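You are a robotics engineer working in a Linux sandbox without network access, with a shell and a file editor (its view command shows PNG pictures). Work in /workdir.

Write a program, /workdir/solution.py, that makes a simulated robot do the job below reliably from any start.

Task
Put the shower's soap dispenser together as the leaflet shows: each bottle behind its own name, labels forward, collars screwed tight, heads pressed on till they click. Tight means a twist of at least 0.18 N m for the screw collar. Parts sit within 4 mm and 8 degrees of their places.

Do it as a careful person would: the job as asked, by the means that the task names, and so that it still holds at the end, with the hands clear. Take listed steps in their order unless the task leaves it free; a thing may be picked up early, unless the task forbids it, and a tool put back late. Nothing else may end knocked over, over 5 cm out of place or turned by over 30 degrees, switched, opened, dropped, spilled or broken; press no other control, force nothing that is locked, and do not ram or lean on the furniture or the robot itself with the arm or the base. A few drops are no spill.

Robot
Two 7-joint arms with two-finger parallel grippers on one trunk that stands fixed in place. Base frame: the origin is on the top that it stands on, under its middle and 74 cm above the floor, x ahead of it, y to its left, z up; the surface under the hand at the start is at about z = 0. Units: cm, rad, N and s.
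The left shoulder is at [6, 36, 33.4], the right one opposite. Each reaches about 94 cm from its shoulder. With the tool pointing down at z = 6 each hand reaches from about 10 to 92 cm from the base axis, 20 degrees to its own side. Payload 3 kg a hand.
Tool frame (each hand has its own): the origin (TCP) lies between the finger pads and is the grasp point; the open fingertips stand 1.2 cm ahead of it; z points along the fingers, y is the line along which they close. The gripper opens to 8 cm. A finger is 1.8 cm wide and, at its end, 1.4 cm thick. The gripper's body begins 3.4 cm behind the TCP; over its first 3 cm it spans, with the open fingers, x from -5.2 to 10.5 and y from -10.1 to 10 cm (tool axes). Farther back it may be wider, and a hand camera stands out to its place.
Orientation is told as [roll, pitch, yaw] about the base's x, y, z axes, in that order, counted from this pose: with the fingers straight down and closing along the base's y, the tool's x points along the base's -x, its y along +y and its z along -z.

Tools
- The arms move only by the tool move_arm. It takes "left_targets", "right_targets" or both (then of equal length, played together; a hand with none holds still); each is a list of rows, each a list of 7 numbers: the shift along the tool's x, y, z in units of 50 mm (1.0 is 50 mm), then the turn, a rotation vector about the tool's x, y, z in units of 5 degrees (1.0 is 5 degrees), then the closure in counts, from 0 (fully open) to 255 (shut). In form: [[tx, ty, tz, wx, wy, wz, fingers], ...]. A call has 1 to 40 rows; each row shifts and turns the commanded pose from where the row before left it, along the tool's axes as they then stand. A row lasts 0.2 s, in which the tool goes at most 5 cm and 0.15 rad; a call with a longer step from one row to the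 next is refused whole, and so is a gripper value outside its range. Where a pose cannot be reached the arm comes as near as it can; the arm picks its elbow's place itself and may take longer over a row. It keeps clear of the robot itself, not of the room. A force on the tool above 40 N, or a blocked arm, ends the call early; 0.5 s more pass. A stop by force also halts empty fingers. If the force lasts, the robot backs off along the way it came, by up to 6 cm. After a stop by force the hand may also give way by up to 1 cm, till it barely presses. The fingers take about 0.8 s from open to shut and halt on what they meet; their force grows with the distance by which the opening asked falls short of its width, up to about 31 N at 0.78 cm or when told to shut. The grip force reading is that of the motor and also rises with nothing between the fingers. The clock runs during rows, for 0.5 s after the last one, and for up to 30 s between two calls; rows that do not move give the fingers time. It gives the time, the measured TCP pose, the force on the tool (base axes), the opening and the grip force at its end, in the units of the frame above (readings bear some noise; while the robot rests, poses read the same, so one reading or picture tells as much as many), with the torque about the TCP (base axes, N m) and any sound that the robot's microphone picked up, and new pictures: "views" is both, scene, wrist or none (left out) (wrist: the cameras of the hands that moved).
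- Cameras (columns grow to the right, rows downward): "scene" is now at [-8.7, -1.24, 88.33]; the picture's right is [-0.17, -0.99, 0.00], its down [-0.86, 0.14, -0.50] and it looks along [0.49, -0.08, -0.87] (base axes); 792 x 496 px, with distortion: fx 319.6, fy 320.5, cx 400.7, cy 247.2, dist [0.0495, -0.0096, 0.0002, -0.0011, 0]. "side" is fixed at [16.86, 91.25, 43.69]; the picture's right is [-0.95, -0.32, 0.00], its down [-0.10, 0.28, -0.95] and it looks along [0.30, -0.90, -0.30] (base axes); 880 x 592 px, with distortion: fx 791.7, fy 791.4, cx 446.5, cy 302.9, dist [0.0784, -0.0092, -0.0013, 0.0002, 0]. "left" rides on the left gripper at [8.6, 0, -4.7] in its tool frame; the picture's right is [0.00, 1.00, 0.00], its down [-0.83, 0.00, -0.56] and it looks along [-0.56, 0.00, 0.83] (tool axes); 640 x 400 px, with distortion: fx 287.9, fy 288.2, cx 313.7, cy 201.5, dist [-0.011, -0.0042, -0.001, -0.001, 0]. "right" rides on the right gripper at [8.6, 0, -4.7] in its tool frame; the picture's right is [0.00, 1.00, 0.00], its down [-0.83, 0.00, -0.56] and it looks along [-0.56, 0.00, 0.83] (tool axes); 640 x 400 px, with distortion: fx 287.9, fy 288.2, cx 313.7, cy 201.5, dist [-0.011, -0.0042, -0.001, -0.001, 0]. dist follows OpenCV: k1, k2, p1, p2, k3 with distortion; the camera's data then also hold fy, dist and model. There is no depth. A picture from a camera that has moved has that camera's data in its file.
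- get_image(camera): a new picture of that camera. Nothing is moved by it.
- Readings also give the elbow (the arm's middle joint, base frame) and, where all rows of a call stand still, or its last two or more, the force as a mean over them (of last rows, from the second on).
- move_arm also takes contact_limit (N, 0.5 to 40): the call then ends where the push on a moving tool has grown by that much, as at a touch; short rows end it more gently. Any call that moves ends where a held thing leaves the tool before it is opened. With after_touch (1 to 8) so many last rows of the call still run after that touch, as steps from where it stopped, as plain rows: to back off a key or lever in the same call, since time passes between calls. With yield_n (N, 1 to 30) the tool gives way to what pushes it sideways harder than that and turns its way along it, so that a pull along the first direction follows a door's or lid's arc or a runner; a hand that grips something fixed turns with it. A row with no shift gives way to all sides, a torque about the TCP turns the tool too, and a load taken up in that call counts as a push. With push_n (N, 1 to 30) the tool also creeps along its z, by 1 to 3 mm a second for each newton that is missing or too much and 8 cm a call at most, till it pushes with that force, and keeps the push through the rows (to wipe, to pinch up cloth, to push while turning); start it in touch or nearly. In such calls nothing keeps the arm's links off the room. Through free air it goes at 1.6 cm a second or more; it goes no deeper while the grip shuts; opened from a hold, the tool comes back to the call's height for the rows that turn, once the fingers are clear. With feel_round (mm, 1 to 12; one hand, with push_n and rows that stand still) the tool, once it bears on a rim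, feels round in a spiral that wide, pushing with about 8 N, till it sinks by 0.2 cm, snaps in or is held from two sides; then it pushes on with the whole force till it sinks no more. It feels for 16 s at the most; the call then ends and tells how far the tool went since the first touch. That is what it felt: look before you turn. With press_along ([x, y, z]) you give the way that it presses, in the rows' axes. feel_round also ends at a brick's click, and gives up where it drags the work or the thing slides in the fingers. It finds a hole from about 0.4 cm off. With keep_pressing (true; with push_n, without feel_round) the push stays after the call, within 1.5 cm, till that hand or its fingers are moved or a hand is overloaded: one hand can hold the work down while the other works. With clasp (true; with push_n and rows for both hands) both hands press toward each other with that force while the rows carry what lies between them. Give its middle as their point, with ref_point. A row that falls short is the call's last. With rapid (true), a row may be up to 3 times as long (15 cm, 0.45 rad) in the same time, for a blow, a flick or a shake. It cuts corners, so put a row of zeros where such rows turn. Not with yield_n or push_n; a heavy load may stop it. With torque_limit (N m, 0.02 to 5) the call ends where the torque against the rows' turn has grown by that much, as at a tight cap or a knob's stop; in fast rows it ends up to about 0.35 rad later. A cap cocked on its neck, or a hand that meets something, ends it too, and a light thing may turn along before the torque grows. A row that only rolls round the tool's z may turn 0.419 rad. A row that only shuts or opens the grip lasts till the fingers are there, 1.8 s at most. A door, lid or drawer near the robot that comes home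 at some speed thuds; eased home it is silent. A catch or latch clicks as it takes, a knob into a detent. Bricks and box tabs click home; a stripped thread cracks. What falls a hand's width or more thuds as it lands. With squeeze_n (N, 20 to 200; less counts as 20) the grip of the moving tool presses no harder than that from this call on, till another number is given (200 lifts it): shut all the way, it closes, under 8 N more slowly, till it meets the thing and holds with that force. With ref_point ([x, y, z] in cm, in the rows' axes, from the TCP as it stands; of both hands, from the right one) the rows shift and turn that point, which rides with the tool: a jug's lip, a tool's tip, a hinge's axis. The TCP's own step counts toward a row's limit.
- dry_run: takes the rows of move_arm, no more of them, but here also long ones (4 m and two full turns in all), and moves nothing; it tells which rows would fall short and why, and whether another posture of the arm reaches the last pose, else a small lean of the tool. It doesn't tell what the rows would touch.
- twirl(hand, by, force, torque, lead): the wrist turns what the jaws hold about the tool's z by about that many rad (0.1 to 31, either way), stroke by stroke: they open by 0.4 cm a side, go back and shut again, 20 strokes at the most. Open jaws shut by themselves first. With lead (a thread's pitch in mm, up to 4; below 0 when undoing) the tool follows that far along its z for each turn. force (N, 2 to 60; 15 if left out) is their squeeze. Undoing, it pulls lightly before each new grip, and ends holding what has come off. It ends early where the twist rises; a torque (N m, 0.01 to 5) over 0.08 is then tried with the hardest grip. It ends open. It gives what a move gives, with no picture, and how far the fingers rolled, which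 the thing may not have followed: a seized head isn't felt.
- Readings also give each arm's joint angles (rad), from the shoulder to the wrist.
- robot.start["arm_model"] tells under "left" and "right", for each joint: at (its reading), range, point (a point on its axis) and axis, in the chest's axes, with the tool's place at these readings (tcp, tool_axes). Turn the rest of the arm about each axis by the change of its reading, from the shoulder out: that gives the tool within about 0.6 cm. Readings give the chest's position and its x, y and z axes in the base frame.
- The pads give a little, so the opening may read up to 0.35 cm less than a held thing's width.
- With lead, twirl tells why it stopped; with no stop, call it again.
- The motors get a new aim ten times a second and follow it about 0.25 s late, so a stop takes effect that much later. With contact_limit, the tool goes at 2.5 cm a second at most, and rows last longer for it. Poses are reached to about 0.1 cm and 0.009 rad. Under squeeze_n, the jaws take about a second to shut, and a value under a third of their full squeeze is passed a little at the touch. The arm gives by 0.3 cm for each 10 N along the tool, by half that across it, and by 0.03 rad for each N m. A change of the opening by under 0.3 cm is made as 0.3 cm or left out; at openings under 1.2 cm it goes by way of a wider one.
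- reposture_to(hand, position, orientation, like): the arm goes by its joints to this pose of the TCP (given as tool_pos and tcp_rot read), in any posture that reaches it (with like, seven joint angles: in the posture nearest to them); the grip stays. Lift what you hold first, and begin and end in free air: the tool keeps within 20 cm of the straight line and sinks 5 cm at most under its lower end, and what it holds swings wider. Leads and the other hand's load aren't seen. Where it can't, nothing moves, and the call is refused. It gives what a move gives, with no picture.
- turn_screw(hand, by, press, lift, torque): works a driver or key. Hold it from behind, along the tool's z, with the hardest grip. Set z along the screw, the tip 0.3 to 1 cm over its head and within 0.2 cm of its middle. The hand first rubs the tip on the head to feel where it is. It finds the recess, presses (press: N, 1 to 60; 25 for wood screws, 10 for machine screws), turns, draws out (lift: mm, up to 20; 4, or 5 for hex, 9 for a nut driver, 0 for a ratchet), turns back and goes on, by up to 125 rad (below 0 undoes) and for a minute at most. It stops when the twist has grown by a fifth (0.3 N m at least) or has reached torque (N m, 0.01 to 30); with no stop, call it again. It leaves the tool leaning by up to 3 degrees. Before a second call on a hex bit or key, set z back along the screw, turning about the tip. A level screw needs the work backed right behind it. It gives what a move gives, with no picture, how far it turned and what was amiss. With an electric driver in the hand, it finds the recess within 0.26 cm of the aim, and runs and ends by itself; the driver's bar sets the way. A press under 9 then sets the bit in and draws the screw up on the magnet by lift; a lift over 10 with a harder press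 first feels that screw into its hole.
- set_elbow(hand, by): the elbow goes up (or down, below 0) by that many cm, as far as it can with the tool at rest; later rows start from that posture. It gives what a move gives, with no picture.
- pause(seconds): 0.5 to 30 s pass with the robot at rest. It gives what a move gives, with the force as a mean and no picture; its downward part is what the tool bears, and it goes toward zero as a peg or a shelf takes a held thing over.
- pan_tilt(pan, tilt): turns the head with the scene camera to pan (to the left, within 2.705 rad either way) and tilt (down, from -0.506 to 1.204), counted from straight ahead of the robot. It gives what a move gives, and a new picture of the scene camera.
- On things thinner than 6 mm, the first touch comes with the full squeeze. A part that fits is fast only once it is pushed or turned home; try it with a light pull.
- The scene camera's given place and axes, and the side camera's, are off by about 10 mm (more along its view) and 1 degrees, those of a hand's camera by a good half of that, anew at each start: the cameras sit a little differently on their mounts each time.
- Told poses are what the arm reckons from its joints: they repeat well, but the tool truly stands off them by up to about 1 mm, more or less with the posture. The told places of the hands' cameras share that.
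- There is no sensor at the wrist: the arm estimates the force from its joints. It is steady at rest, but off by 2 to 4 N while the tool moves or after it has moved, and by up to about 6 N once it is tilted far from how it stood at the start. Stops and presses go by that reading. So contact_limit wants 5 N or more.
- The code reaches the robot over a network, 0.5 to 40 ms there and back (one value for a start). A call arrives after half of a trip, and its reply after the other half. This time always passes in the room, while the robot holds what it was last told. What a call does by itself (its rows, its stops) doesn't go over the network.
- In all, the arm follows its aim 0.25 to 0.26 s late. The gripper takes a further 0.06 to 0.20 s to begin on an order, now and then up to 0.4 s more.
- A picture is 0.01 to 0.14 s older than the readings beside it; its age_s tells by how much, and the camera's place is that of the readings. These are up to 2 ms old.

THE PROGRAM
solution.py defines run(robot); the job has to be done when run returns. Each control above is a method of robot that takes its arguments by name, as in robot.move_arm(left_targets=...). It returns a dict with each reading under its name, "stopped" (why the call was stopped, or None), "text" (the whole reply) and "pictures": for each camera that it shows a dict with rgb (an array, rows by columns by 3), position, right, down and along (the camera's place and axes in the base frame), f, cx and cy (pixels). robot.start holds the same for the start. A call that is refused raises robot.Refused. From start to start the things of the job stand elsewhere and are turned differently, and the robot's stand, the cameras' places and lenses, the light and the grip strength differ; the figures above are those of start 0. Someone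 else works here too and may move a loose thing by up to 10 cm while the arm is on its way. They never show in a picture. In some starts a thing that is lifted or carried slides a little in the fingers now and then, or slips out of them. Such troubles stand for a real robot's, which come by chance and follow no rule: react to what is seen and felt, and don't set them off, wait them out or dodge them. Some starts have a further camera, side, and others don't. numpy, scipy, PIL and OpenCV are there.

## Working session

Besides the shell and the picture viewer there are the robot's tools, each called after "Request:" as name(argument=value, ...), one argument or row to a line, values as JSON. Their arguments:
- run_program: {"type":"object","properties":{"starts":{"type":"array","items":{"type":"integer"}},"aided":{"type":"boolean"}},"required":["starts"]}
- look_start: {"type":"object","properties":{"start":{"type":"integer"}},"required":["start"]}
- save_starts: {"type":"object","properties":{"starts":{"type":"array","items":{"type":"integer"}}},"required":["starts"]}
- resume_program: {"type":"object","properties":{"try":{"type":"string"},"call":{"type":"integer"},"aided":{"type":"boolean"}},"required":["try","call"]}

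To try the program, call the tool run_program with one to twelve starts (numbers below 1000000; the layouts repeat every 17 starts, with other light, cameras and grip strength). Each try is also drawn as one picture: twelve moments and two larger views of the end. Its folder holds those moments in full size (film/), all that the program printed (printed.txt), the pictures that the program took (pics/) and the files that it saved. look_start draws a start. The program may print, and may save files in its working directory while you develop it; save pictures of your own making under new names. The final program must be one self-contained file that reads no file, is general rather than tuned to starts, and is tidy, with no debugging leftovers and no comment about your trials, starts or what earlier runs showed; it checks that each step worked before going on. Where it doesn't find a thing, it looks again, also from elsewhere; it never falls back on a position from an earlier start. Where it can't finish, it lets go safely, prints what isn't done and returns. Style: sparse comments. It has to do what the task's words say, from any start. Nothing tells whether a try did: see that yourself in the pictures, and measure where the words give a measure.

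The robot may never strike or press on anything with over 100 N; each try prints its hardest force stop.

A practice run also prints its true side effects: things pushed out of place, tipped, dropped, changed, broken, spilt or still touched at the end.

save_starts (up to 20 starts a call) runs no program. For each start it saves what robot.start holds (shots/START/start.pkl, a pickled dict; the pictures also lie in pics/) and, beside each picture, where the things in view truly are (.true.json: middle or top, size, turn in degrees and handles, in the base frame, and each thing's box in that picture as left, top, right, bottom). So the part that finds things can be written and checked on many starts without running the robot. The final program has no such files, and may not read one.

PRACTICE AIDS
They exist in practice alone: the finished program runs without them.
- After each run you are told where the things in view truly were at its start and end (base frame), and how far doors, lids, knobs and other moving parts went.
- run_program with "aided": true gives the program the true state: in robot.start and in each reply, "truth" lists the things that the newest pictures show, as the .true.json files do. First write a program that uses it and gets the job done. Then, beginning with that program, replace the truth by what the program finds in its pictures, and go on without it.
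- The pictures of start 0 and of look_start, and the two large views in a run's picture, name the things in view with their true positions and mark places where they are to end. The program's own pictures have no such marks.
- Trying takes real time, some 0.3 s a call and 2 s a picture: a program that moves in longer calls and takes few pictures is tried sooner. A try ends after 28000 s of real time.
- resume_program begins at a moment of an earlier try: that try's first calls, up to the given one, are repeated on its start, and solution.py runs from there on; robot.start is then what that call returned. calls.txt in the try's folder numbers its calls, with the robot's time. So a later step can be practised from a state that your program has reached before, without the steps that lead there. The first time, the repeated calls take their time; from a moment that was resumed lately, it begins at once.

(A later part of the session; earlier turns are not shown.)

```bash
cd /workdir && cat dev/c_*.py; cat dev/x1.py; cat dev/dbg.py
```

```text
# ---------------------------------------------------------------- seeing

Edges = namedtuple("Edges", "points normals tints")
Found = namedtuple("Found", "pose score seen")
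TURNS = {"tray": 180, "stand": 180, "bottle": 90, "collar": 1, "pump": 1}


def sample(image, pixels):
    flat = pixels.reshape(-1, pixels.shape[-2], 2).astype(np.float32)
    values = cv2.remap(image, flat[..., 0], flat[..., 1], cv2.INTER_LINEAR, borderMode=cv2.BORDER_REPLICATE)
    return values.reshape(pixels.shape[:-1] + image.shape[2:])


def slopes(image, blur):
    """The gradient, levelled off so that a clear edge has a length of nearly one."""
    smooth = cv2.GaussianBlur(image, (0, 0), blur)
    slope = np.dstack([cv2.Sobel(smooth, cv2.CV_32F, 1, 0), cv2.Sobel(smooth, cv2.CV_32F, 0, 1)]) * (0.3 * blur + 0.15)
    return slope / np.sqrt(slope[..., :1] ** 2 + slope[..., 1:] ** 2 + np.float32(0.03))


class View:
    def __init__(self, picture, arm=None):
        self.arm, self.lens, self.tinted = arm, picture, {}
        self.told = shifted(np.eye(4), picture["position"])
        self.told[:3, :3] = Rotation.from_matrix(np.array([picture[k] for k in ("right", "down", "along")]).T).as_matrix()
        self.rgb = cv2.GaussianBlur(picture["rgb"].astype(np.float32), (0, 0), 0.6)
        self.tool = self.told @ inv(MOUNT)
        self.fingers = [(block, self.tool) for block in fingers(arm.width)] if arm else []
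        self.free = np.ones(self.rgb.shape[:2], np.float32)
        for block, T in self.fingers:
            cv2.fillConvexPoly(self.free, cv2.convexHull(self.project(carry(T, block.corners)).astype(np.int32)), 0.0)

    @property
    def camera(self):
        return self.told @ self.arm.fix if self.arm else self.told

    def image(self, tint):
        if tint not in self.tinted:
            logs = np.log(self.rgb + 20)
            self.tinted[tint] = np.dstack([logs, logs.min(2), logs.max(2)]) @ np.float32(tint)
        return self.tinted[tint]

    def project(self, points, camera=None):
        seen = carry(inv(self.camera if camera is None else camera), points)
        x, y = np.moveaxis(np.clip(seen[..., :2] / np.maximum(seen[..., 2:], 0.05), -2, 2), -1, 0)
        k1, k2, p1, p2, k3 = self.lens.get("dist", np.zeros(5))
        r = np.minimum(x * x + y * y, 2.5)
        gain = 1 + r * (k1 + r * (k2 + r * k3))
        u = self.lens["f"] * (x * gain + 2 * p1 * x * y + p2 * (r + 2 * x * x)) + self.lens["cx"]
        v = self.lens.get("fy", self.lens["f"]) * (y * gain + 2 * p2 * x * y + p1 * (r + 2 * y * y)) + self.lens["cy"]
        return np.stack([u, v], -1)

    def inside(self, pixels):
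        return ((pixels > 4) & (pixels < np.array(self.rgb.shape[1::-1]) - 5)).all(-1)

    def shows(self, points, solids):
        shown = self.inside(self.project(points))
        if shown.any():
            outside = clearance(points[shown, None], 0.0, solids) > -0.15
            shown[shown] = outside & ~hidden(points[shown], self.camera[:3, 3], solids + self.fingers)
        return shown

    def patch(self, face, xs, zs, solids):
        """The logs of red, green and blue on a face that looks along its -y, if the view shows it."""
        points = carry(face, np.array([(x, 0.0, z) for x in xs for z in zs]))
        shown = self.shows(points, solids)
        if shown.mean() > 0.4 and unit(self.camera[:3, 3] - points.mean(0)) @ -face[:3, 1] > 0.14:
            return np.log(sample(self.rgb, self.project(points[shown])) + 20).mean(0)


def outline(thing, pose, camera, spacing):
    """Points along the thing's edges, in its own frame, and the way out of it in the picture."""
    eye, parts = carry(inv(pose), camera[:3, 3]), [(np.zeros((0, 3)), np.zeros((0, 2)), np.zeros((0, 5)))]
    for block in thing.shape:
        corners = block.corners
        if block.lying:  # all but a band of it mirrors the table
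            corners = corners[unit(corners[:, :2]) @ unit(unit(eye[:2]) + unit(pose[2, :2]) + 1e-6) > 0.7]
        seen = carry(inv(camera) @ pose, corners)
        way = eye - block.pose[:3, 3]
        facing = block.solid or (unit(way) @ block.pose[:3, 2] > 0.15 and np.linalg.norm(way) < block.within)
        if block.tint is None or seen[:, 2].min() < 1 or not facing or block.lying == (not on_side(pose)):
            continue
        flat = seen[:, :2] / seen[:, 2:]
        ring = cv2.convexHull(flat.astype(np.float32), returnPoints=False)[:, 0]
        sides = flat[np.roll(ring, -1)] - flat[ring]
        marks = np.r_[0, np.linalg.norm(sides, axis=1).cumsum()]
        place = np.interp(np.arange(0, 0.999 * marks[-1], max(spacing, marks[-1] / 1500)), marks, np.arange(len(marks)))
        side, part = place.astype(int), place[:, None] % 1
        a, b = ring[side], np.roll(ring, -1)[side]
        near, far = (1 - part) / seen[a, 2:], part / seen[b, 2:]
        points = (near * corners[a] + far * corners[b]) / (near + far)
        normals = unit(sides[side, ::-1] * [1, -1])
        if block.lying:
            points[:, :2] = block.radius * unit(points[:, :2])
        others = [(other, np.eye(4)) for other in thing.shape if other.solid and other is not block]
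        keep = ~hidden(points, eye, others, 0.03)
        if block.solid:
            alike = [solid for solid in others if solid[0].tint == block.tint]
            keep &= ~hidden(points, 2 * points - eye, alike, -0.05)
            for other, T in alike:
                keep &= other.distance(T, points) > 0.02
        parts.append((points[keep], normals[keep], np.tile(block.tint, (keep.sum(), 1))))
    return Edges(*map(np.vstack, zip(*parts)))


def edges_in(view, thing, pose, solids):
    edges = outline(thing, pose, view.camera, 0.011)
    shown = view.shows(carry(pose, edges.points), solids)
    return Edges(*(column[shown] for column in edges))


def by_tint(edges):
    return [(tint, (edges.tints == tint).all(1)) for tint in set(map(tuple, edges.tints.tolist()))]


def measure(view, edges, pixels):
    """How far out from each pixel the edge truly lies, and how clear it is."""
    steps = np.arange(-4.5, 4.6, 0.5)
    probes = pixels[:, None] + steps[:, None] * edges.normals[:, None]
    levels = np.zeros(probes.shape[:2])
    for tint, some in by_tint(edges):
        levels[some] = sample(view.image(tint), probes[some])
    colours = sample(view.rgb, probes)
    clear = np.clip((levels[:, :-4] - levels[:, 4:]) / 0.09 - 0.15, 0, 1)
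    steep = np.linalg.norm(colours[:, :-4] - colours[:, 4:], axis=2)
    peaks = (steep[:, 1:-1] >= steep[:, :-2]) & (steep[:, 1:-1] > steep[:, 2:])
    merit = peaks * (clear * np.sqrt(steep) * np.exp(-steps[2:-2] ** 2 / 10))[:, 1:-1]
    each, best = np.arange(len(pixels)), merit.argmax(1) + 1
    before, at, after = (steep[each, best + k] for k in (-1, 0, 1))
    shift = np.clip(0.25 * (after - before) / np.maximum(2 * at - before - after, 1e-6), -0.25, 0.25)
    return steps[best + 2] + shift, clear[each, best] * (merit.max(1) > 0)


class Match:
    """A thing's edges in one view, and how they move with each way in which its pose is free."""

    def __init__(self, view, thing, pose, solids, pivots, freedoms):
        self.view, self.edges = view, edges_in(view, thing, pose, solids)
        points = carry(pose, self.edges.points)
        self.pixels = view.project(points)
        pivots = np.broadcast_to(pivots, (len(freedoms), 4, 4))
        nudged = [view.project(carry(T @ twist(way / 100) @ inv(T), points)) for T, way in zip(pivots, freedoms)]
        self.moves = 100 * (np.stack(nudged, -1) - self.pixels[..., None])
        self.across = np.einsum("nd,ndk->nk", self.edges.normals, self.moves)

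    def scores(self, trials, blur, every):
        total = np.zeros(len(trials))
        for tint, some in by_tint(self.edges):
            some = np.flatnonzero(some)[::every]
            pixels = self.pixels[some] + np.einsum("ndk,tk->tnd", self.moves[some], trials, optimize=True)
            total -= np.einsum("tnd,nd->t", sample(slopes(self.view.image(tint), blur), pixels), self.edges.normals[some])
        return total * every


def fit(thing, views, solids, guess, doubt, pivot=None):
    """The pose near the guess at which the thing's edges meet those in the views.

    doubt tells how far off the guess may be, along (cm) and about (degrees) the pivot's axes."""
    pivot = thing.pivot(guess) if pivot is None else pivot
    freedoms = np.diag(np.r_[doubt[:3], np.radians(doubt[3:])])[np.flatnonzero(doubt)]
    amount, reach, rounds = np.zeros(len(freedoms)), np.inf, 0
    while True:
        pose = pivot @ twist(amount @ freedoms) @ inv(pivot) @ guess
        matches = [Match(view, thing, pose, solids, pivot @ twist(amount @ freedoms), freedoms) for view in views]
        matches = [match for match in matches if len(match.pixels) > 5]
        if not matches:
            return Found(guess, 0.0, 0)
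        across = np.vstack([match.across for match in matches])
        _, spread, axes = np.linalg.svd(across / np.sqrt(len(across)), full_matrices=False)
        spans = np.minimum(1.2 * spread, reach)
        if spans.max() > 1.6:
            step = next(s for s in 1.1 ** np.arange(80) if np.prod(2 * np.round(spans / s) + 1) < 2500)
            grid = [np.arange(-n, n + 1) * step for n in np.round(spans / step)]
            trials = np.array(list(product(*grid))) / np.maximum(spread, 1e-6) @ axes
            every = len(across) // 130 + 1
            scores = sum(match.scores(trials, np.clip(0.55 * step, 0.8, 9), every) for match in matches) / len(across)
            amount = amount + trials[(scores - 0.04 * ((amount + trials) ** 2).sum(1)).argmax()]
            reach = min(1.3 * step, 0.6 * spans.max())
            continue
        offsets, clear = map(np.concatenate, zip(*(measure(m.view, m.edges, m.pixels) for m in matches)))
        if rounds == 4:
            return Found(pose, (clear * np.exp(-(offsets / 1.6) ** 4)).mean(), len(offsets))
        change = np.zeros(len(amount))
        for scale in (1.5, 0.8, 0.6):
            weights = clear / (1 + ((offsets - across @ change) / scale) ** 2) * 2 / max(len(offsets), 15)
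            normal = across.T @ (weights[:, None] * across) + np.eye(len(amount))
            change = np.linalg.solve(normal, across.T @ (weights * offsets) - amount)
        amount, reach, rounds = amount + change, 0.0, rounds + 1


def scan(thing, views, region, lie):
    """Poses on the table, lying so, at which the views show something like the thing's upper edges."""
    radius = np.linalg.norm(carry(lie, thing.skin)[:, :2], axis=1).max()
    cell = float(np.clip(radius / 22, 0.22, 1.0))
    edges = outline(thing, lie, frame(z=70.0, roll=180), max(radius / 400, 0.005))
    points, normals = carry(lie, edges.points), np.c_[edges.normals * [1, -1], np.zeros(len(edges.normals))]
    pad = int(radius / cell) + 3
    xs, ys = (np.arange(low - pad * cell, high + pad * cell, cell) for low, high in (region[:2], region[2:]))
    ground, shape = np.stack(np.meshgrid(xs, ys, 0.0), -1)[:, :, 0], (len(ys) - 2 * pad, len(xs) - 2 * pad)
    keys, layers = [(tuple(tint), round(z / cell) * cell) for tint, z in zip(edges.tints.tolist(), points[:, 2])], {}
    for tint, z in set(keys):
        total, count = 0.0, 0.0
        for view in views:
            pixels, grain = view.project(ground + z * UP), cell * view.lens["f"] / view.camera[2, 3]
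            flat = sample(cv2.GaussianBlur(view.image(tint), (0, 0), 0.4 * grain), pixels)
            shown = view.inside(pixels) * sample(view.free, pixels)
            total, count = total + np.moveaxis(slopes(flat, 1.0), 2, 0) * shown, count + shown
        layers[tint, z] = np.ascontiguousarray(total / np.maximum(count, 1), np.float32)
    turns = TURNS.get(thing.kind, 360) if abs(lie[2, 2]) > 0.999 else 360
    best, best_yaw = np.zeros(shape, np.float32), np.zeros(shape)
    for yaw in np.arange(0, turns, np.degrees(2.2 * cell / radius)):
        total, cells = np.zeros(shape, np.float32), np.round(carry(frame(yaw=yaw), points) / cell).astype(int) + pad
        for key, (i, j, _), (nx, ny, _) in zip(keys, cells, np.float32(carry(frame(yaw=yaw), normals))):
            layer = layers[key][:, j:j + shape[0], i:i + shape[1]]
            total -= nx * layer[0] + ny * layer[1]
        best_yaw[total > best], best = yaw, np.maximum(best, total)
    peaks = np.argwhere((best == maximum_filter(best, int(2.0 / cell) | 1)) & (best > 0.12 * len(keys)))
    return [(best[j, i] / len(keys), frame(xs[i + pad], ys[j + pad], 0.0, best_yaw[j, i]) @ lie) for j, i in peaks]


def find_wall(views):
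    """How far ahead the pale wall stands, at the least: just behind the table's far edge."""
    poses, found = np.array([frame(x, yaw=yaw) for x in np.arange(62, 110, 0.5) for yaw in range(-3, 4)]), []
    for view in views:
        lines = [view.project(carry_all(poses, [(x, y, 0.0) for y in range(-56, 57, 2)])) for x in (-5, -2.5, -0.7, 0.7, 2.5, 5)]
        levels = np.array([sample(view.image(PALE), line) for line in lines])
        steps = np.maximum(levels[3:].min(0) - levels[:3].max(0), 0) * view.inside(lines[3])
        scores = np.tanh(steps / 0.25).mean(1)
        found.append((scores.max(), poses[scores.argmax(), 0, 3]))
    return np.median([x for score, x in found if score > 0.5 * max(found)[0]]) + 1.0


def calibrate(rig, thing, views):
    """Find how each hand's camera truly sits on its mount, from many views of one thing."""
    doubts = np.r_[np.tile(np.repeat([2.0, 0.04], 3), 2), np.tile(np.repeat([0.06, 0.002], 3), len(views)), 2.0, 2.0, 0.05]
    freedoms, solids, parts = np.vstack([-np.eye(6), np.eye(6)[[0, 1, 5]]]), rig.solids(thing), []
    for index, view in enumerate(views):
        found = fit(thing, [view], solids, thing.pose, (2, 2, 0, 0, 0, 4))
        found = fit(thing, [view], solids, found.pose, (0.5, 0.5, 1, 2, 2, 2))
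        if found.score > 0.55 and found.seen > 20:
            match = Match(view, thing, found.pose, solids, 6 * [view.camera] + 3 * [thing.pose], freedoms)
            offsets, clear = measure(view, match.edges, match.pixels)
            misses = match.pixels - view.project(carry(thing.pose, match.edges.points))
            rates, mount, own = np.zeros((len(clear), len(doubts))), 6 * rig.arms.index(view.arm), 12 + 6 * index
            rates[:, np.r_[mount:mount + 6, own:own + 6, -3:0]] = match.across[:, np.r_[:6, :9]]
            parts.append((rates, offsets + (misses * match.edges.normals).sum(1), clear * min(1, 30 / len(clear))))
    if parts:
        (rates, misses, weights), x = map(np.concatenate, zip(*parts)), np.zeros(len(doubts))
        for scale in (30, 3, 1, 0.7, 0.7):
            trust = weights / (1 + ((misses - rates @ x) / scale) ** 2)
            x = np.linalg.solve(rates.T @ (trust[:, None] * rates) + np.diag(doubts ** -2), rates.T @ (trust * misses))
        for arm, change in zip(rig.arms, x[:12].reshape(2, 6)):
            arm.fix = arm.fix @ twist(change)
        thing.set(thing.pose @ twist(x[-3:] @ freedoms[6:]))
rng=np.random.default_rng(1)
th,plan=self.planner.plan(sc.heads,sc.caddy.pose@frame(*WELLS[0],HEAD_END));self.take(th,plan);arm=plan.arm
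def tru(p):
    T={t['name'].split()[-1]:t for t in rig.reading.get('truth',[]) if np.hypot(t['centre'][0]-p[0],t['centre'][1]-p[1])<2.5 and 'caddy' not in t['name']}
    return T
def rel(T): return round((T['collar']['yaw']-T['bottle']['yaw'])%360) if 'collar' in T and 'bottle' in T else -1
for k in range(3):
    seat=frame(*WELLS[k],HEAD_END);pump=min(sc.pumps,key=lambda p:abs(p.place[0,3]-WELLS[k][0]))
    goal=self.bring(arm,[(seat,0.0)],sc.caddy,pump);p=goal[:2,3];ref=rel(tru(p));log('PRINT well',k,'ref',ref)
    for n,off in enumerate(np.repeat([0,.1,.15,.2,.25,.3,.35,.45],4)):
        arm.line(raised(goal,5.0)@inv(th.place),2.0);v=arm.look();self.see_part(pump,v);goal=shifted(goal,(pump.pose-goal)[:3,3]*[1,1,0])
        a=rng.uniform(0,360);there=shifted(goal,off*frame(yaw=a)[:3,0])
        arm.line(raised(there,1.8)@inv(th.place),2.0)
        g=raised(there,HEAD_START-HEAD_END)
        arm.lower(th.pose[2,3]-g[2,3]+0.065,0.2);F=arm.read('contact_force');z=th.pose[2,3]
        arm.look();T=tru(p);r=rel(T)
        log(f"PRINT off {off} dir {a:.0f} z {z:.2f} F {F} rel {r}",*[f"{n[:2]} {t['centre']} {t['yaw']:.0f}/{t['tilt']}" for n,t in T.items() if n in('bottle','collar')])
        arm.rise(1.5,1.0)
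        if abs((r-ref+180)%360-180)>8 and r>=0: break
    arm.rise(5)
"""Development wrapper: logs steps, views and (in aided runs) errors against the truth to log.txt / log.pkl."""
import pickle,time,traceback,numpy as np,lib,builtins,copy
def wrap(g,drops=(),column=False,seed=0,resume=None):
    inner=g['run'];out=[];looks=[];S={}
    def log(*a):
        rig=S.get('rig');S['f'].write(f"[{rig.reading['time_s'] if rig else 0:6.1f} c{S['n']}] "+' '.join(str(x) for x in a)+'\n');S['f'].flush()
    def truth_err(thing,pose):
        T=S['rig'].reading.get('truth') or S.get('truth')
        if not T or pose is None: return ''
        c=[t for t in lib.true_things(g,T) if t.name==thing.name]
        if not c: return ''
        t=min(c,key=lambda t:np.linalg.norm((t.pose-pose)[:3,3]));tn=g['TURNS'].get(t.kind,360)
        if t.kind=='bottle' and thing in S['scene'].faced: tn=360
        d=(pose-t.pose)[:3,3];y=(g['yaw_of'](pose)-g['yaw_of'](t.pose)+tn/2)%tn-tn/2
        return f"err {d[0]:.2f} {d[1]:.2f} {d[2]:.2f} yaw {y:.1f} tilt {t.tilt}/{np.degrees(np.arccos(np.clip(pose[2,2],-1,1))):.1f}"
    def patch(cls,name,show=None):
        f=getattr(cls,name)
        def w(self,*a,**k):
            if show: log('>',name,show(self,*a,**k))
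            return f(self,*a,**k)
        setattr(cls,name,w)
    Rig,Arm,Scene,Job=g['Rig'],g['Arm'],g['Scene'],g['Job']
    call=Rig.call
    def call2(self,control,**a):
        S['rig']=self;S['n']+=1
        try: r=call(self,control,**a)
        except Exception as e: log('REFUSED',control,str(e)[:200],{k:np.round(x,2).tolist() for k,x in a.items() if k in('position','orientation','like')},'from',self.reading.get(a.get('hand','')+'_joint angles'));raise
        if r.get('truth'): S['truth']=r['truth']
        if control=='twirl' or 'feel_round' in a or 'short' in r['text']:
            log('  TEXT',control,' / '.join(l for l in r['text'].split('\n') if not l.startswith(('left_','right_','chest','head pan','time_s','truth')))[:520],[r.get(h+'_joint angles') for h in('left','right') if a.get('hand')==h or h+'_targets' in a])
        if r.get('stopped') or r.get('heard') or control=='twirl' or 'feel_round' in a:
            h=a.get('hand') or ('left' if 'left_targets' in a else 'right')
            log('  ',control,h,'stopped:',str(r.get('stopped')).replace('stopped in','').replace('the force on the tool changed by as much as was asked','TOUCH').split(';')[0][:90],'heard:',r.get('heard'),r.get(h+'_tool_pos'),r.get(h+'_contact_force'),r.get(h+'_width'))
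        return r
    Rig.call=call2
    look=Arm.look
    def look2(self):
        v=look(self);v.n=len(looks);r=self.rig.reading
        looks.append(dict(hand=self.name,pic=v.lens,reply={k:x for k,x in r.items() if k not in('pictures','text')},fix=self.fix,call=S['n'],fits=[],
            things=[(t.kind,t.colour,t.pose,type(t.base).__name__) for t in self.rig.things]))
        return v
    Arm.look=look2
    fit=g['fit']
    def fit2(thing,views,solids,guess,doubt,pivot=None):
        r=fit(thing,views,solids,guess,doubt,pivot)
        who=traceback.extract_stack(limit=5);who=[w.name for w in who]
        if thing.kind!='label' and len(views)==1 and 'candidates' not in who and 'calibrate' not in who:
            looks[views[0].n]['fits'].append((thing.kind,thing.colour,guess,doubt,pivot,r.pose,r.score))
            d=g['apart'](guess,r.pose)
            if thing.kind=='label': return r
            if 'turned' in who and doubt[4]==6 and r.score<.6: return r
            if 'review' not in who or r.score<.6: log(f"    v{views[0].n} {[w for w in who[:-1] if w not in('place','<listcomp>')][-1]} {thing.name} s{r.score:.2f} n{r.seen} moved {d[0]:.2f}/{d[1]:.1f}",truth_err(thing,r.pose))
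        return r
    g['fit']=fit2
    init=Scene.__init__
    def init2(self,rig): init(self,rig);S['scene']=self;S['rig']=rig;log('WALL',rig.wall)
    Scene.__init__=init2
    patch(Job,'take',lambda s,t,p:f"{t.name} {p.arm.name} cost {p.cost:.1f} at {t.pose[:3,3].round(1)} lean {np.degrees(np.arccos(min(1,-(t.pose@p.grasp)[2,2]))):.0f} tilt {g['tilt_of'](t.pose):.0f} rel {np.degrees(np.arctan2(p.grasp[2,0],-p.grasp[2,2])):.0f} w {p.width} direct {p.direct}")
    arrive=Arm.arrive
    def arrive2(self,goal,reply):
        ok=arrive(self,goal,reply)
        if not ok and not reply['stopped']: log('  OFF',self.name,np.round(g['apart'](goal,self.pose),2),goal[:3,3].round(1),self.joints)
        return ok
    Arm.arrive=arrive2
    patch(Job,'put',lambda s,a,seats,*b:len(seats));patch(Scene,'examine',lambda s,t,p:f"{t.name} {p[:3,3].round(1)} tilt {g['tilt_of'](p):.0f}");patch(Job,'screw',lambda s,*a:'')
    patch(Job,'release',lambda s,a,goal,*b:f"tcp z {a.pose[2,3]:.2f} over seat {a.load.pose[2,3]-goal[2,3]:.2f} tilt {g['tilt_of'](goal):.0f} floor {a.load.floor(goal):.1f}")
    patch(Scene,'search',lambda s,v,t,*a,**k:f"{len(v)} views {[x.name for x in t]}"+(str([(u['name'],u['centre'],u['yaw'],u['tilt']) for u in S.get('truth',[]) if any(x.kind in u['name'] and (x.colour or '') in u['name'] for x in t)]) if len(t)<3 else ''))
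    patch(Job,'shove',lambda s,t:f"{t.name} {t.pose[:3,3].round(1)}")
    patch(Arm,'sidestep',lambda s,n:f"{s.name} {s.pose[:3,3].round(1)} {n}")
    patch(Rig,'lose',lambda s,t:f"{t.name} {t.pose[:3,3].round(1)}")
    lower=Arm.lower
    def lower2(self,depth,step=.5):
        z=self.pose[2,3];ok=lower(self,depth,step)
        if self.load and step<.3: log(f"  lowered {self.load.name} z {self.load.pose[2,3]:.2f} short {self.pose[2,3]-z+depth:.2f} F {self.read('contact_force')}")
        return ok
    Arm.lower=lower2
    push=Arm.push
    def push2(self,d):
        r=push(self,d);log(f"  push z {self.load.pose[2,3]:.2f} F {self.read('contact_force')}");return r
    Arm.push=push2
    search=Scene.search
    def search2(self,v,t,*a,**k):
        if not t: return
        search(self,v,t,*a,**k)
        for x in t:
            if k.get('fallen') and x.pose is not None: log('  FOUND',x.name,'centre',x.pivot(x.pose)[:3,3].round(1),'tilt',round(g['tilt_of'](x.pose)))
    Scene.search=search2
    face=Scene.face
    def face2(self,b,*a):
        was=b in self.faced;n=len(looks);r=face(self,b,*a)
        if not was: log('  FACE',b.name,r,'looks',len(looks)-n,truth_err(b,b.pose))
        return r
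    Scene.face=face2
    if drops:
        put=Job.put;done=set()
        def put2(self,arm,seats,base=None,under=None):
            t=arm.load
            if base is self.caddy and t.kind in drops and t.kind not in done:
                done.add(t.kind);rng=np.random.default_rng(int(1000*abs(self.rig.robot.start['left_tool_pos'][0]))+len(done)+seed);goal=base.pose@seats[0][0]
                f=rng.choice([0,0,0,0,rng.uniform(0,.5)]);T=arm.pose;h=max(0,(rng.uniform(4,15) if f==0 else 15 if t.kind in('bottle','tray') else 20)-t.floor(t.pose))
                if t.kind=='pump' and f==0: f=rng.uniform(.05,.35)
                arm.line(arm.aloft(T,T[2,3]+h));arm.line(g['shifted'](arm.pose,f*(goal-t.pose)[:3,3]*[1,1,0])@g['frame'](pitch=rng.uniform(-1,1)*(12 if t.kind in('bottle','pump','tray') else 35)))
                log('DROP',t.name,t.pose[:3,3].round(1),'f',round(f,2))
                arm.send([[0]*6+[int(255*(1-(arm.load_width+.6)/8))]]);arm.send([[0]*6+[255]]);arm.check_load()
            return put(self,arm,seats,base,under)
        Job.put=put2
    if column:
        def one(self):
            sc=self.scene;views=sc.survey();k=int(abs(self.rig.robot.start['left_tool_pos'][1])*100+seed)%3;W=g['WELLS']
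            self.persist(lambda:[sc.face(b,views) for b in sc.bottles.values()]);under=None
            self.fit_on([sc.tray],0.0,g['SLOT_Y'],g['TRAY_Z'])
            for kind,z in (('bottle','BOTTLE_Z'),('pump','PUMP_Z'),('collar','COLLAR_START'),('head','HEAD_END')):
                for j in range(3):
                    if kind=='bottle': k=(k+1)%3;t=sc.bottles[sc.order[k]]
                    else: t=getattr(sc,kind+'s')[(j+k)%3]
                    try:
                        t=self.fit_on([t],*W[k],g[z],pump if kind=='head' else under);log('STAGE DONE',kind,j);break
                    except g['Stuck'] as e:
                        log('PRINT STAGE FAILED',kind,e)
                        if any(a.load for a in self.rig.arms): raise
                        for x in sc.lost(): self.rig.things.remove(x)
                if kind=='bottle': under=t
                if kind=='pump': pump=t
            log('COLUMN DONE')
        Job.run=one
    if resume:
        rn,n,code=resume;RL=pickle.load(open(f'/workdir/runs/{rn}/log.pkl','rb'));st=pickle.load(open(f'/workdir/shots/{int(rn.split("start")[1])%17}/start.pkl','rb'))
        def again(self):
            sc=self.scene;e=RL[n];rig=self.rig
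            for a in rig.arms: a.fix=[x for x in RL[:n+1] if x['hand']==a.name][-1]['fix'];a.closure=int(255*(1-min(a.width,8)/8))
            if len(e['things'])<len(rig.things): rig.things.remove(sc.leaflet)
            for t,(k,c,p,b) in zip(rig.things,e['things']): t.set(p)
            for t,(k,c,p,b) in zip(rig.things,e['things']):
                if b=='Thing': t.set(p,sc.stand if k=='pump' and p[2,3]<12.6 else sc.caddy)
            sc.order=list(g['COLOURS']);sc.faced=set(b for b in sc.bottles.values() if b.pose is not None and not b.fallen)
            exec(code,dict(g,self=self,sc=sc,rig=rig,log=log));log('RESUME DONE')
        Job.run=again
    def run(robot):
        if resume:
            for k in st: robot.start.setdefault(k,st[k])
            robot.start['pictures']=st['pictures']
        S['f']=open('log.txt','w');S['n']=0;t0=time.process_time()
        def pr(*a):
            log('PRINT',*a)
            if 'ot done' in str(a[0]): builtins.print(*a)
        g['print']=pr
        try: inner(robot)
        except Exception: log(traceback.format_exc());builtins.print(traceback.format_exc()[-900:])
        finally:
            log('cpu',round(time.process_time()-t0));pickle.dump(looks,open('log.pkl','wb'))
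    return run
```

```bash
cd /workdir && ls dev runs | head -150 | tr '\n' ' '; echo; cat dev/t64.py; for r in 032 033 034 035; do ls -d runs/${r}_*; cat runs/${r}_*/log.txt | cut -c1-200 | head -40; done
```

```text
dev: __pycache__ a_model.py b_motion.py c_vision.py cam0.py d_scene.py dbg.py e1.py e2.py e3.py e4.py e_job.py ed.py fix0.npy lib.py old_pads.txt rep.py show.py t1.py t10.py t11.py t12.py t13.py t14.py t15.py t16.py t17.py t18.py t19.py t2.py t20.py t21.py t22.py t23.py t24.py t25.py t26.py t27.py t28.py t29.py t3.py t30.py t31.py t32.py t33.py t34.py t35.py t36.py t37.py t38.py t39.py t4.py t40.py t41.py t42.py t43.py t44.py t45.py t46.py t47.py t48.py t49.py t5.py t50.py t51.py t52.py t53.py t54.py t55.py t56.py t57.py t58.py t59.py t6.py t60.py t61.py t62.py t63.py t64.py t65.py t66.py t7.py t8.py t9.py x.py x1.py z_dev.py  runs: 002_start1 003_start0 004_start0 005_start0 006_start0 007_start0 008_start0 009_start1 009_start15 010_start17 010_start19 010_start20 010_start21 010_start22 010_start23 010_start24 010_start25 010_start26 010_start27 010_start28 010_start29 011_start0 012_start1 012_start2 012_start3 012_start4 012_start5 012_start6 013_start1 013_start2 013_start3 013_start5 014_start1 014_start3 015_start1 015_start10 015_start11 015_start12 015_start2 015_start3 015_start5 015_start7 015_start8 015_start9 016_start1 016_start11 016_start12 016_start13 016_start14 016_start16 016_start2 016_start4 016_start5 016_start6 016_start8 016_start9 017_start0 018_start5 019_start13 019_start2 
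import pickle,glob,re,sys,numpy as np,os
for pat in sys.argv[1:]:
 for d in sorted(glob.glob(f'/workdir/runs/{pat}_*')):
  if not os.path.exists(d+'/log.pkl'): continue
  try: L=pickle.load(open(d+'/log.pkl','rb'))
  except Exception: continue
  tr={}
  for i,e in enumerate(L):
    T=e['reply'].get('truth') or []
    for t in T:
      if 'collar' in t['name'] and 12.4<t['centre'][2]<13.2:
        k=next((k for k in tr if np.hypot(k[0]-t['centre'][0],k[1]-t['centre'][1])<1.5),tuple(t['centre'][:2]))
        b=[u for u in T if 'bottle' in u['name'] and np.hypot(k[0]-u['centre'][0],k[1]-u['centre'][1])<1.5]
        if b: tr.setdefault(k,[]).append((e['call'],(t['yaw']-b[0]['yaw'])%360,t['centre'][2]))
  out=[]
  for k,v in tr.items():
    s=[v[0]]
    for x in v[1:]:
      if abs((x[1]-s[-1][1]+180)%360-180)>2: s.append(x)
    out.append(' '.join(f'c{c}:{y:.0f}/{z}' for c,y,z in s))
  print(os.path.basename(d),' | '.join(out));del L
runs/032_start66
runs/033_start66
runs/034_start66
runs/035_start66cat: 'runs/032_*/log.txt': No such file or directory
cat: 'runs/033_*/log.txt': No such file or directory
cat: 'runs/034_*/log.txt': No such file or directory
cat: 'runs/035_*/log.txt': No such file or directory
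```

```bash
cd /workdir && ls runs/03[2-6]*; for r in 032 033 034 035; do echo == $r; cat runs/${r}_*/printed.txt | cut -c1-220 | head -30; done; cat dev/x.py | head -50
```

```text
runs/032_start66:
calls.txt
film
film.png
pics
printed.txt
solution.py

runs/033_start66:
calls.txt
film
film.png
pics
printed.txt
solution.py

runs/034_start66:
calls.txt
film
film.png
pics
printed.txt
solution.py

runs/035_start66:
calls.txt
film
film.png
pics
printed.txt
solution.py

runs/036_start42:
calls.txt
film
film.png
log.pkl
log.txt
pics
printed.txt
solution.py
== 032
time_s: 869.4 / right joints allow a turn about the tool's z of: [2.793, -3.665] [20.09, 87.99, 44.99] [0.3, -0.6, 0.0] [0.11, 0.16, 0.1] 4.29
    [('orange d', [27.9, 10.7, 7.1], 110.0, 0), ('dip pump', [27.9, 10.8, 9.8], -70.0, 0), ('screw co', [27.9, 10.7, 13.6], 51.0, 0)]
time_s: 874.1 / fingers rolled: 0.0 / strokes: 0 / stopped: the jaws are shut, and hold nothing [19.99, 87.99, 45.01] [-0.4, -0.6, 0.3] [0.13, -0.04, -0.03] 0.0
    [('orange d', [27.9, 10.7, 7.1], 110.0, 0), ('dip pump', [27.9, 10.8, 9.8], -70.0, 0), ('screw co', [27.9, 10.7, 13.6], 51.0, 0)]
time_s: 876.9 / fingers rolled: 0.0 / strokes: 0 / stopped: the jaws are shut, and hold nothing [19.99, 87.99, 45.01] [-0.4, -0.7, 0.2] [0.15, -0.04, -0.03] 0.0
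    [('orange d', [27.9, 10.7, 7.1], 110.0, 0), ('dip pump', [27.9, 10.8, 9.8], -70.0, 0), ('screw co', [27.9, 10.7, 13.6], 51.0, 0)]
time_s: 879.6 / fingers rolled: 0.0 / strokes: 0 / stopped: the jaws are shut, and hold nothing [19.99, 87.99, 45.01] [-0.3, -0.6, 0.3] [0.14, -0.03, -0.04] 0.0
    [('orange d', [27.9, 10.7, 7.1], 110.0, 0), ('dip pump', [27.9, 10.8, 9.8], -70.0, 0), ('screw co', [27.9, 10.7, 13.6], 51.0, 0)]
time_s: 882.4 / fingers rolled: 0.0 / strokes: 0 / stopped: the jaws are shut, and hold nothing [19.99, 87.99, 45.01] [-0.3, -0.6, 0.2] [0.13, -0.03, -0.03] 0.0
    [('orange d', [27.9, 10.7, 7.1], 110.0, 0), ('dip pump', [27.9, 10.8, 9.8], -70.0, 0), ('screw co', [27.9, 10.7, 13.6], 51.0, 0)]
time_s: 885.1 / fingers rolled: 0.0 / strokes: 0 / stopped: the jaws are shut, and hold nothing [19.99, 87.99, 45.01] [-0.2, -0.7, 0.3] [0.14, -0.02, -0.03] 0.0
    [('orange d', [27.9, 10.7, 7.1], 110.0, 0), ('dip pump', [27.9, 10.8, 9.8], -70.0, 0), ('screw co', [27.9, 10.7, 13.6], 51.0, 0)]
== 033
time_s: 869.4 [27.81, 10.85, 15.04] [-0.3, -0.5, 0.2] [-0.02, 0.02, 0.06] 4.61
    [('orange d', [27.9, 10.7, 7.1], 110.0, 0), ('dip pump', [27.9, 10.8, 9.8], -70.0, 0), ('screw co', [27.9, 10.7, 13.6], 51.0, 0)]
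time_s: 936.4 / fingers rolled: 18.151 / strokes: 7 [27.72, 10.63, 14.5] [-1.6, 0.1, 1.3] [-0.02, -0.08, -0.14] 5.18
    [('orange d', [28.0, 10.7, 7.1], 111.0, 0), ('dip pump', [28.1, 10.6, 9.8], -67.0, 0), ('screw co', [28.0, 10.7, 12.8], 101.0, 0)]
time_s: 962.0 / fingers rolled: 3.002 / strokes: 3 [27.86, 10.64, 14.45] [0.0, -1.9, -0.1] [0.11, -0.01, 0.0] 5.09
    [('orange d', [28.0, 10.7, 7.1], 109.0, 0), ('dip pump', [27.9, 10.7, 9.8], -68.0, 0), ('screw co', [28.0, 10.7, 12.7], 45.0, 0)]
time_s: 983.1 / fingers rolled: 0.035 / strokes: 2 / stopped: the twist at the wrist rose to the torque asked for [27.9, 10.65, 14.4] [0.2, -0.6, -0.6] [-0.03, 0.01, -0.07] 5.02
    [('orange d', [28.0, 10.7, 7.1], 112.0, 0), ('dip pump', [27.9, 10.7, 9.8], -65.0, 0), ('screw co', [28.0, 10.7, 12.7], 47.0, 0)]
time_s: 1013.4 / fingers rolled: 3.002 / strokes: 5 [27.79, 10.59, 14.31] [1.3, 0.7, -0.3] [-0.18, 0.08, -0.07] 5.12
    [('orange d', [28.0, 10.7, 7.1], 108.0, 0), ('dip pump', [27.9, 10.7, 9.8], -69.0, 0), ('screw co', [28.0, 10.7, 12.7], 41.0, 0)]
time_s: 1033.0 / fingers rolled: 3.002 / strokes: 2 [27.9, 10.62, 14.25] [-0.7, -1.6, 0.8] [0.15, -0.1, 0.07] 5.12
    [('orange d', [27.9, 10.7, 7.1], 109.0, 0), ('dip pump', [27.9, 10.7, 9.8], -69.0, 0), ('screw co', [27.9, 10.7, 12.7], 40.0, 0)]
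== 034
time_s: 980.2 / fingers rolled: 0.035 / strokes: 2 / stopped: the twist at the wrist rose to the torque asked for [27.87, 10.79, 14.34] [1.0, -2.8, 0.2] [0.16, 0.05, -0.07] 5.02 [0.67, 0.237, 0.454, 2.346, -0.218, 0.583,
    [('orange d', [27.9, 10.7, 7.1], 112.0, 0), ('dip pump', [28.0, 10.7, 9.8], -69.0, 0), ('screw co', [27.9, 10.7, 12.7], 44.0, 0)]
time_s: 1010.6 / fingers rolled: 3.002 / strokes: 5 [27.93, 10.77, 14.26] [1.5, -1.4, -0.1] [-0.01, 0.18, -0.04] 5.15 [0.785, 0.229, 0.34, 2.342, -0.161, 0.585, 0.878]
    [('orange d', [28.0, 10.7, 7.1], 109.0, 0), ('dip pump', [28.0, 10.7, 9.8], -73.0, 0), ('screw co', [28.0, 10.7, 12.7], 40.0, 0)]
time_s: 1040.0 / fingers rolled: 2.985 / strokes: 4 [27.83, 10.78, 14.14] [-0.2, -0.8, 0.6] [-0.01, 0.0, -0.12] 5.12 [0.923, 0.222, 0.208, 2.349, -0.112, 0.571, 1.951]
    [('orange d', [28.0, 10.7, 7.1], 108.0, 0), ('dip pump', [28.0, 10.7, 9.8], -73.0, 0), ('screw co', [28.0, 10.7, 12.7], 39.0, 0)]
time_s: 1063.6 / fingers rolled: 0.384 / strokes: 2 / stopped: the twist at the wrist rose to the torque asked for [27.81, 10.8, 14.11] [-0.8, -0.5, 0.3] [-0.08, -0.04, -0.02] 5.15 [0.565, 0.258, 0.557, 2.342, -0.281, 0.
    [('orange d', [28.0, 10.7, 7.1], 112.0, 0), ('dip pump', [28.0, 10.8, 9.8], -70.0, 0), ('screw co', [28.0, 10.7, 12.7], 42.0, 0)]
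== 035
start [27.78, 10.81, 20.1] [0.3, -1.3, -0.2]  bo [27.9, 10.7, 7.1] 112/0 pu [28.0, 10.7, 9.8] -69/0 he [29.2, 11.3, 19.3] 111/2 co [27.9, 10.7, 12.7] 44/0
0 [27.77, 10.83, 19.91] [0.4, -2.1, -0.9]  bo [27.9, 10.7, 7.1] 112/0 pu [28.0, 10.7, 9.8] -69/0 he [29.2, 11.3, 19.1] 111/2 co [27.9, 10.7, 12.7] 44/0
1 [27.76, 10.83, 19.68] [-1.1, -1.2, 0.2]  bo [27.9, 10.7, 7.1] 112/0 pu [28.0, 10.7, 9.8] -69/0 he [29.2, 11.3, 18.9] 111/2 co [27.9, 10.7, 12.7] 44/0
2 [27.76, 10.84, 19.44] [-0.9, -1.7, -0.2]  bo [27.9, 10.7, 7.1] 112/0 pu [28.0, 10.7, 9.8] -69/0 he [29.2, 11.4, 18.6] 111/2 co [27.9, 10.7, 12.7] 44/0
3 [27.78, 10.84, 19.29] [-0.9, -1.3, 0.2]  bo [27.9, 10.7, 7.1] 112/0 pu [28.0, 10.7, 9.8] -69/0 he [29.2, 11.4, 18.4] 111/2 co [27.9, 10.7, 12.7] 44/0
4 [27.87, 10.84, 19.07] [-0.8, -0.6, -0.9]  bo [27.9, 10.7, 7.1] 111/0 pu [27.9, 10.8, 9.8] -70/0 he [29.3, 11.4, 18.2] 111/2 co [27.9, 10.8, 12.8] 43/0
5 [27.81, 10.85, 18.95] [-0.1, -1.5, 2.3]  bo [27.9, 10.8, 7.1] 111/0 pu [27.9, 10.8, 9.8] -70/0 he [29.3, 11.4, 18.1] 111/2 co [27.8, 10.8, 12.8] 43/0
6 [27.82, 10.87, 18.86] [-0.5, -2.0, 3.8]  bo [27.9, 10.8, 7.1] 111/0 pu [27.9, 10.8, 9.8] -70/0 he [29.3, 11.4, 18.1] 111/2 co [27.8, 10.8, 12.8] 42/0
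0 [27.83, 10.83, 18.79] [-0.5, -2.1, 8.5]  bo [27.9, 10.8, 7.1] 110/0 pu [27.9, 10.8, 9.8] -71/0 he [29.3, 11.3, 18.0] 111/2 co [27.8, 10.8, 12.7] 42/0
1 [27.83, 10.86, 18.66] [-1.0, -2.8, 11.9]  bo [27.8, 10.8, 7.1] 110/0 pu [27.9, 10.8, 9.8] -71/0 he [29.3, 11.4, 17.8] 111/2 co [27.8, 10.8, 12.7] 42/0
2 [27.84, 10.84, 18.6] [-1.5, -3.7, 15.8]  bo [27.9, 10.8, 7.1] 110/0 pu [27.9, 10.8, 9.8] -71/0 he [29.3, 11.4, 17.8] 111/2 co [27.8, 10.8, 12.7] 42/0
import numpy as np, pickle, time
from scipy.spatial.transform import Rotation as Rot
R0 = np.diag([-1., 1., -1.])
def ori(yaw, tilt=0.):
    return Rot.from_euler('z', yaw, degrees=True).as_matrix() @ R0 @ Rot.from_euler('y', tilt, degrees=True).as_matrix()
class X:
    def __init__(s, robot):
        s.r = robot; s.last = robot.start; s.g = {h: int(round(255*(1-robot.start[h+'_width']/8.0))) if robot.start[h+'_width']>7.9 else 255 for h in ('left','right')}; s.log=[]
        for h in s.g: s.g[h]=max(0,s.g[h])
        s.cmd={h:s.pose(h) for h in s.g}; s.track=True
    def pose(s, h):
        return np.array(s.last[h+'_tool_pos']), Rot.from_euler('xyz', s.last[h+'_tcp_rot']).as_matrix() @ R0
    def rows(s, h, p, R, step=4.0, n=None):
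        p0, Ra = s.cmd[h] if s.track else s.pose(h); p=np.array(p,float)
        rv = Rot.from_matrix(Ra.T @ R).as_rotvec()
        n = n or max(1, int(np.ceil(max(np.linalg.norm(p-p0)/step, np.linalg.norm(rv)/0.13))))
        rows = []
        for i in range(n):
            Ri = Ra @ Rot.from_rotvec(rv*i/n).as_matrix()
            rows.append([*map(float,(Ri.T @ (p-p0)/n/5)), *map(float,np.degrees(rv/n)/5), s.g[h]])
        return rows
    def call(s, name, **k):
        r = getattr(s.r, name)(**k)
        if 'left_tool_pos' in r: s.last = r
        return r
    def go(s, h, p, R=None, step=4.0, **k):
        if R is None: R = s.cmd[h][1]
        rows = s.rows(h, p, R, step)
        for i in range(0, len(rows), 40):
            r = s.call('move_arm', **{h+'_targets': rows[i:i+40]}, **k)
            if r['stopped']: break
        q, Q = s.pose(h)
        s.cmd[h]=(q,Q) if r['stopped'] or np.linalg.norm(q-p)>1 else (np.array(p,float),R)
        print('go', h, np.round(p,2), '->', q, 'ang', round(np.degrees(Rot.from_matrix(Q.T@R).magnitude()),2), 'F', r[h+'_contact_force'], 'w', r[h+'_width'], 'q', r[h+'_joint angles'], r['stopped'])
        return r
    def grip(s, h, width, **k):
        s.g[h] = int(round(np.clip(255*(1-width/8.0),0,255)))
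        r = s.call('move_arm', **{h+'_targets': [[0,0,0,0,0,0,s.g[h]]]}, **k)
        print('grip', h, width, r[h+'_width'], r[h+'_grip_force'], r['stopped'])
        return r
    def snap(s, h, tag=''):
        s.call('pause',seconds=.5)
        r = s.call('get_image', camera=h)
        s.log.append((tag, h, {k:v for k,v in r.items()}, s.last))
        return r
    def view(s, h, target, dist, yaw, tilt, tag=''):
        R = ori(yaw, tilt)
        al = R @ np.array([-.56,0,.83]); al/=np.linalg.norm(al)
        p = np.array(target) - dist*al - R @ np.array([8.6,0,-4.7])
        s.go(h, p, R); return s.snap(h, tag)
```

```bash
cd /workdir && for d in runs/02[78]_*; do echo $d $(grep '> take head' $d/log.txt | sed -E 's/.*take head (left|right).*lean ([0-9]+) tilt.*rel (-?[0-9]+).*direct (True|False)/\1:\2:\4/' | tr '\n' ' '); done; python dev/t64.py 027 028
```

```text
runs/027_start34 left:0:True right:15:True right:30:True
runs/027_start35 left:0:True left:0:True left:0:True
runs/027_start36 right:15:True
runs/027_start37 right:15:True left:0:True left:30:True
runs/027_start38 right:30:True right:30:True right:45:True
runs/027_start43 left:0:True right:15:True left:15:False right:15:True
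runs/027_start45 right:45:True right:45:True right:45:False right:0:True
runs/027_start49 left:0:True right:45:True right:45:False right:15:True
runs/028_start36
runs/028_start37 right:15:True left:0:True left:30:True
runs/028_start39 right:30:True left:15:True right:45:False left:15:True
runs/028_start40 left:30:True left:15:True right:30:True
runs/028_start41 left:0:True right:15:True right:15:True right:15:True
runs/028_start42 left:0:True left:0:True left:30:True
runs/028_start44 left:30:True right:30:True right:45:True
runs/028_start46 left:0:True left:0:True left:30:False left:15:True
runs/028_start47
runs/028_start48 left:15:True left:15:True right:45:False left:0:True
runs/028_start50 left:0:True left:0:True right:45:True right:45:True right:0:True
027_start34 c316:196/12.7 | c357:190/12.7 | c398:286/12.7
027_start35 c343:323/12.7 | c384:300/12.7 c481:303/12.8 | c426:264/12.7
027_start36 c306:281/12.7 | c356:264/12.7 | c428:251/12.7
027_start37 c352:111/12.7 | c393:129/12.7 c492:133/12.8 | c434:100/12.7
027_start38 c306:96/12.7 c421:117/12.8 | c349:213/12.7 | c398:210/12.7
027_start43 c499:124/12.7 | c540:97/12.7 | c581:97/12.7
027_start45 c290:308/12.7 | c334:12/12.7 c430:18/12.8 | c377:11/12.7
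027_start49 c440:352/12.7 | c484:359/12.7 | c539:75/12.7
028_start37 c341:112/12.7 | c382:68/12.7 | c423:101/12.7
028_start39 c298:335/12.7 | c348:295/12.7 | c393:62/12.7
028_start40 c434:223/12.7 | c484:169/12.7 | c525:253/12.7
028_start41 c316:3/12.7 | c357:212/12.7 | c401:294/12.7
028_start42 c290:186/12.7 | c331:191/12.7 | c372:164/12.7
028_start44 c326:133/12.7 | c367:79/12.7 | c408:221/12.7
028_start46 c314:251/12.7 | c364:34/12.7 | c408:302/12.7
028_start48 c305:159/12.7 | c346:176/12.7 | c387:310/12.7
028_start50 c306:46/12.7 | c347:348/12.7 | c388:6/12.7
```

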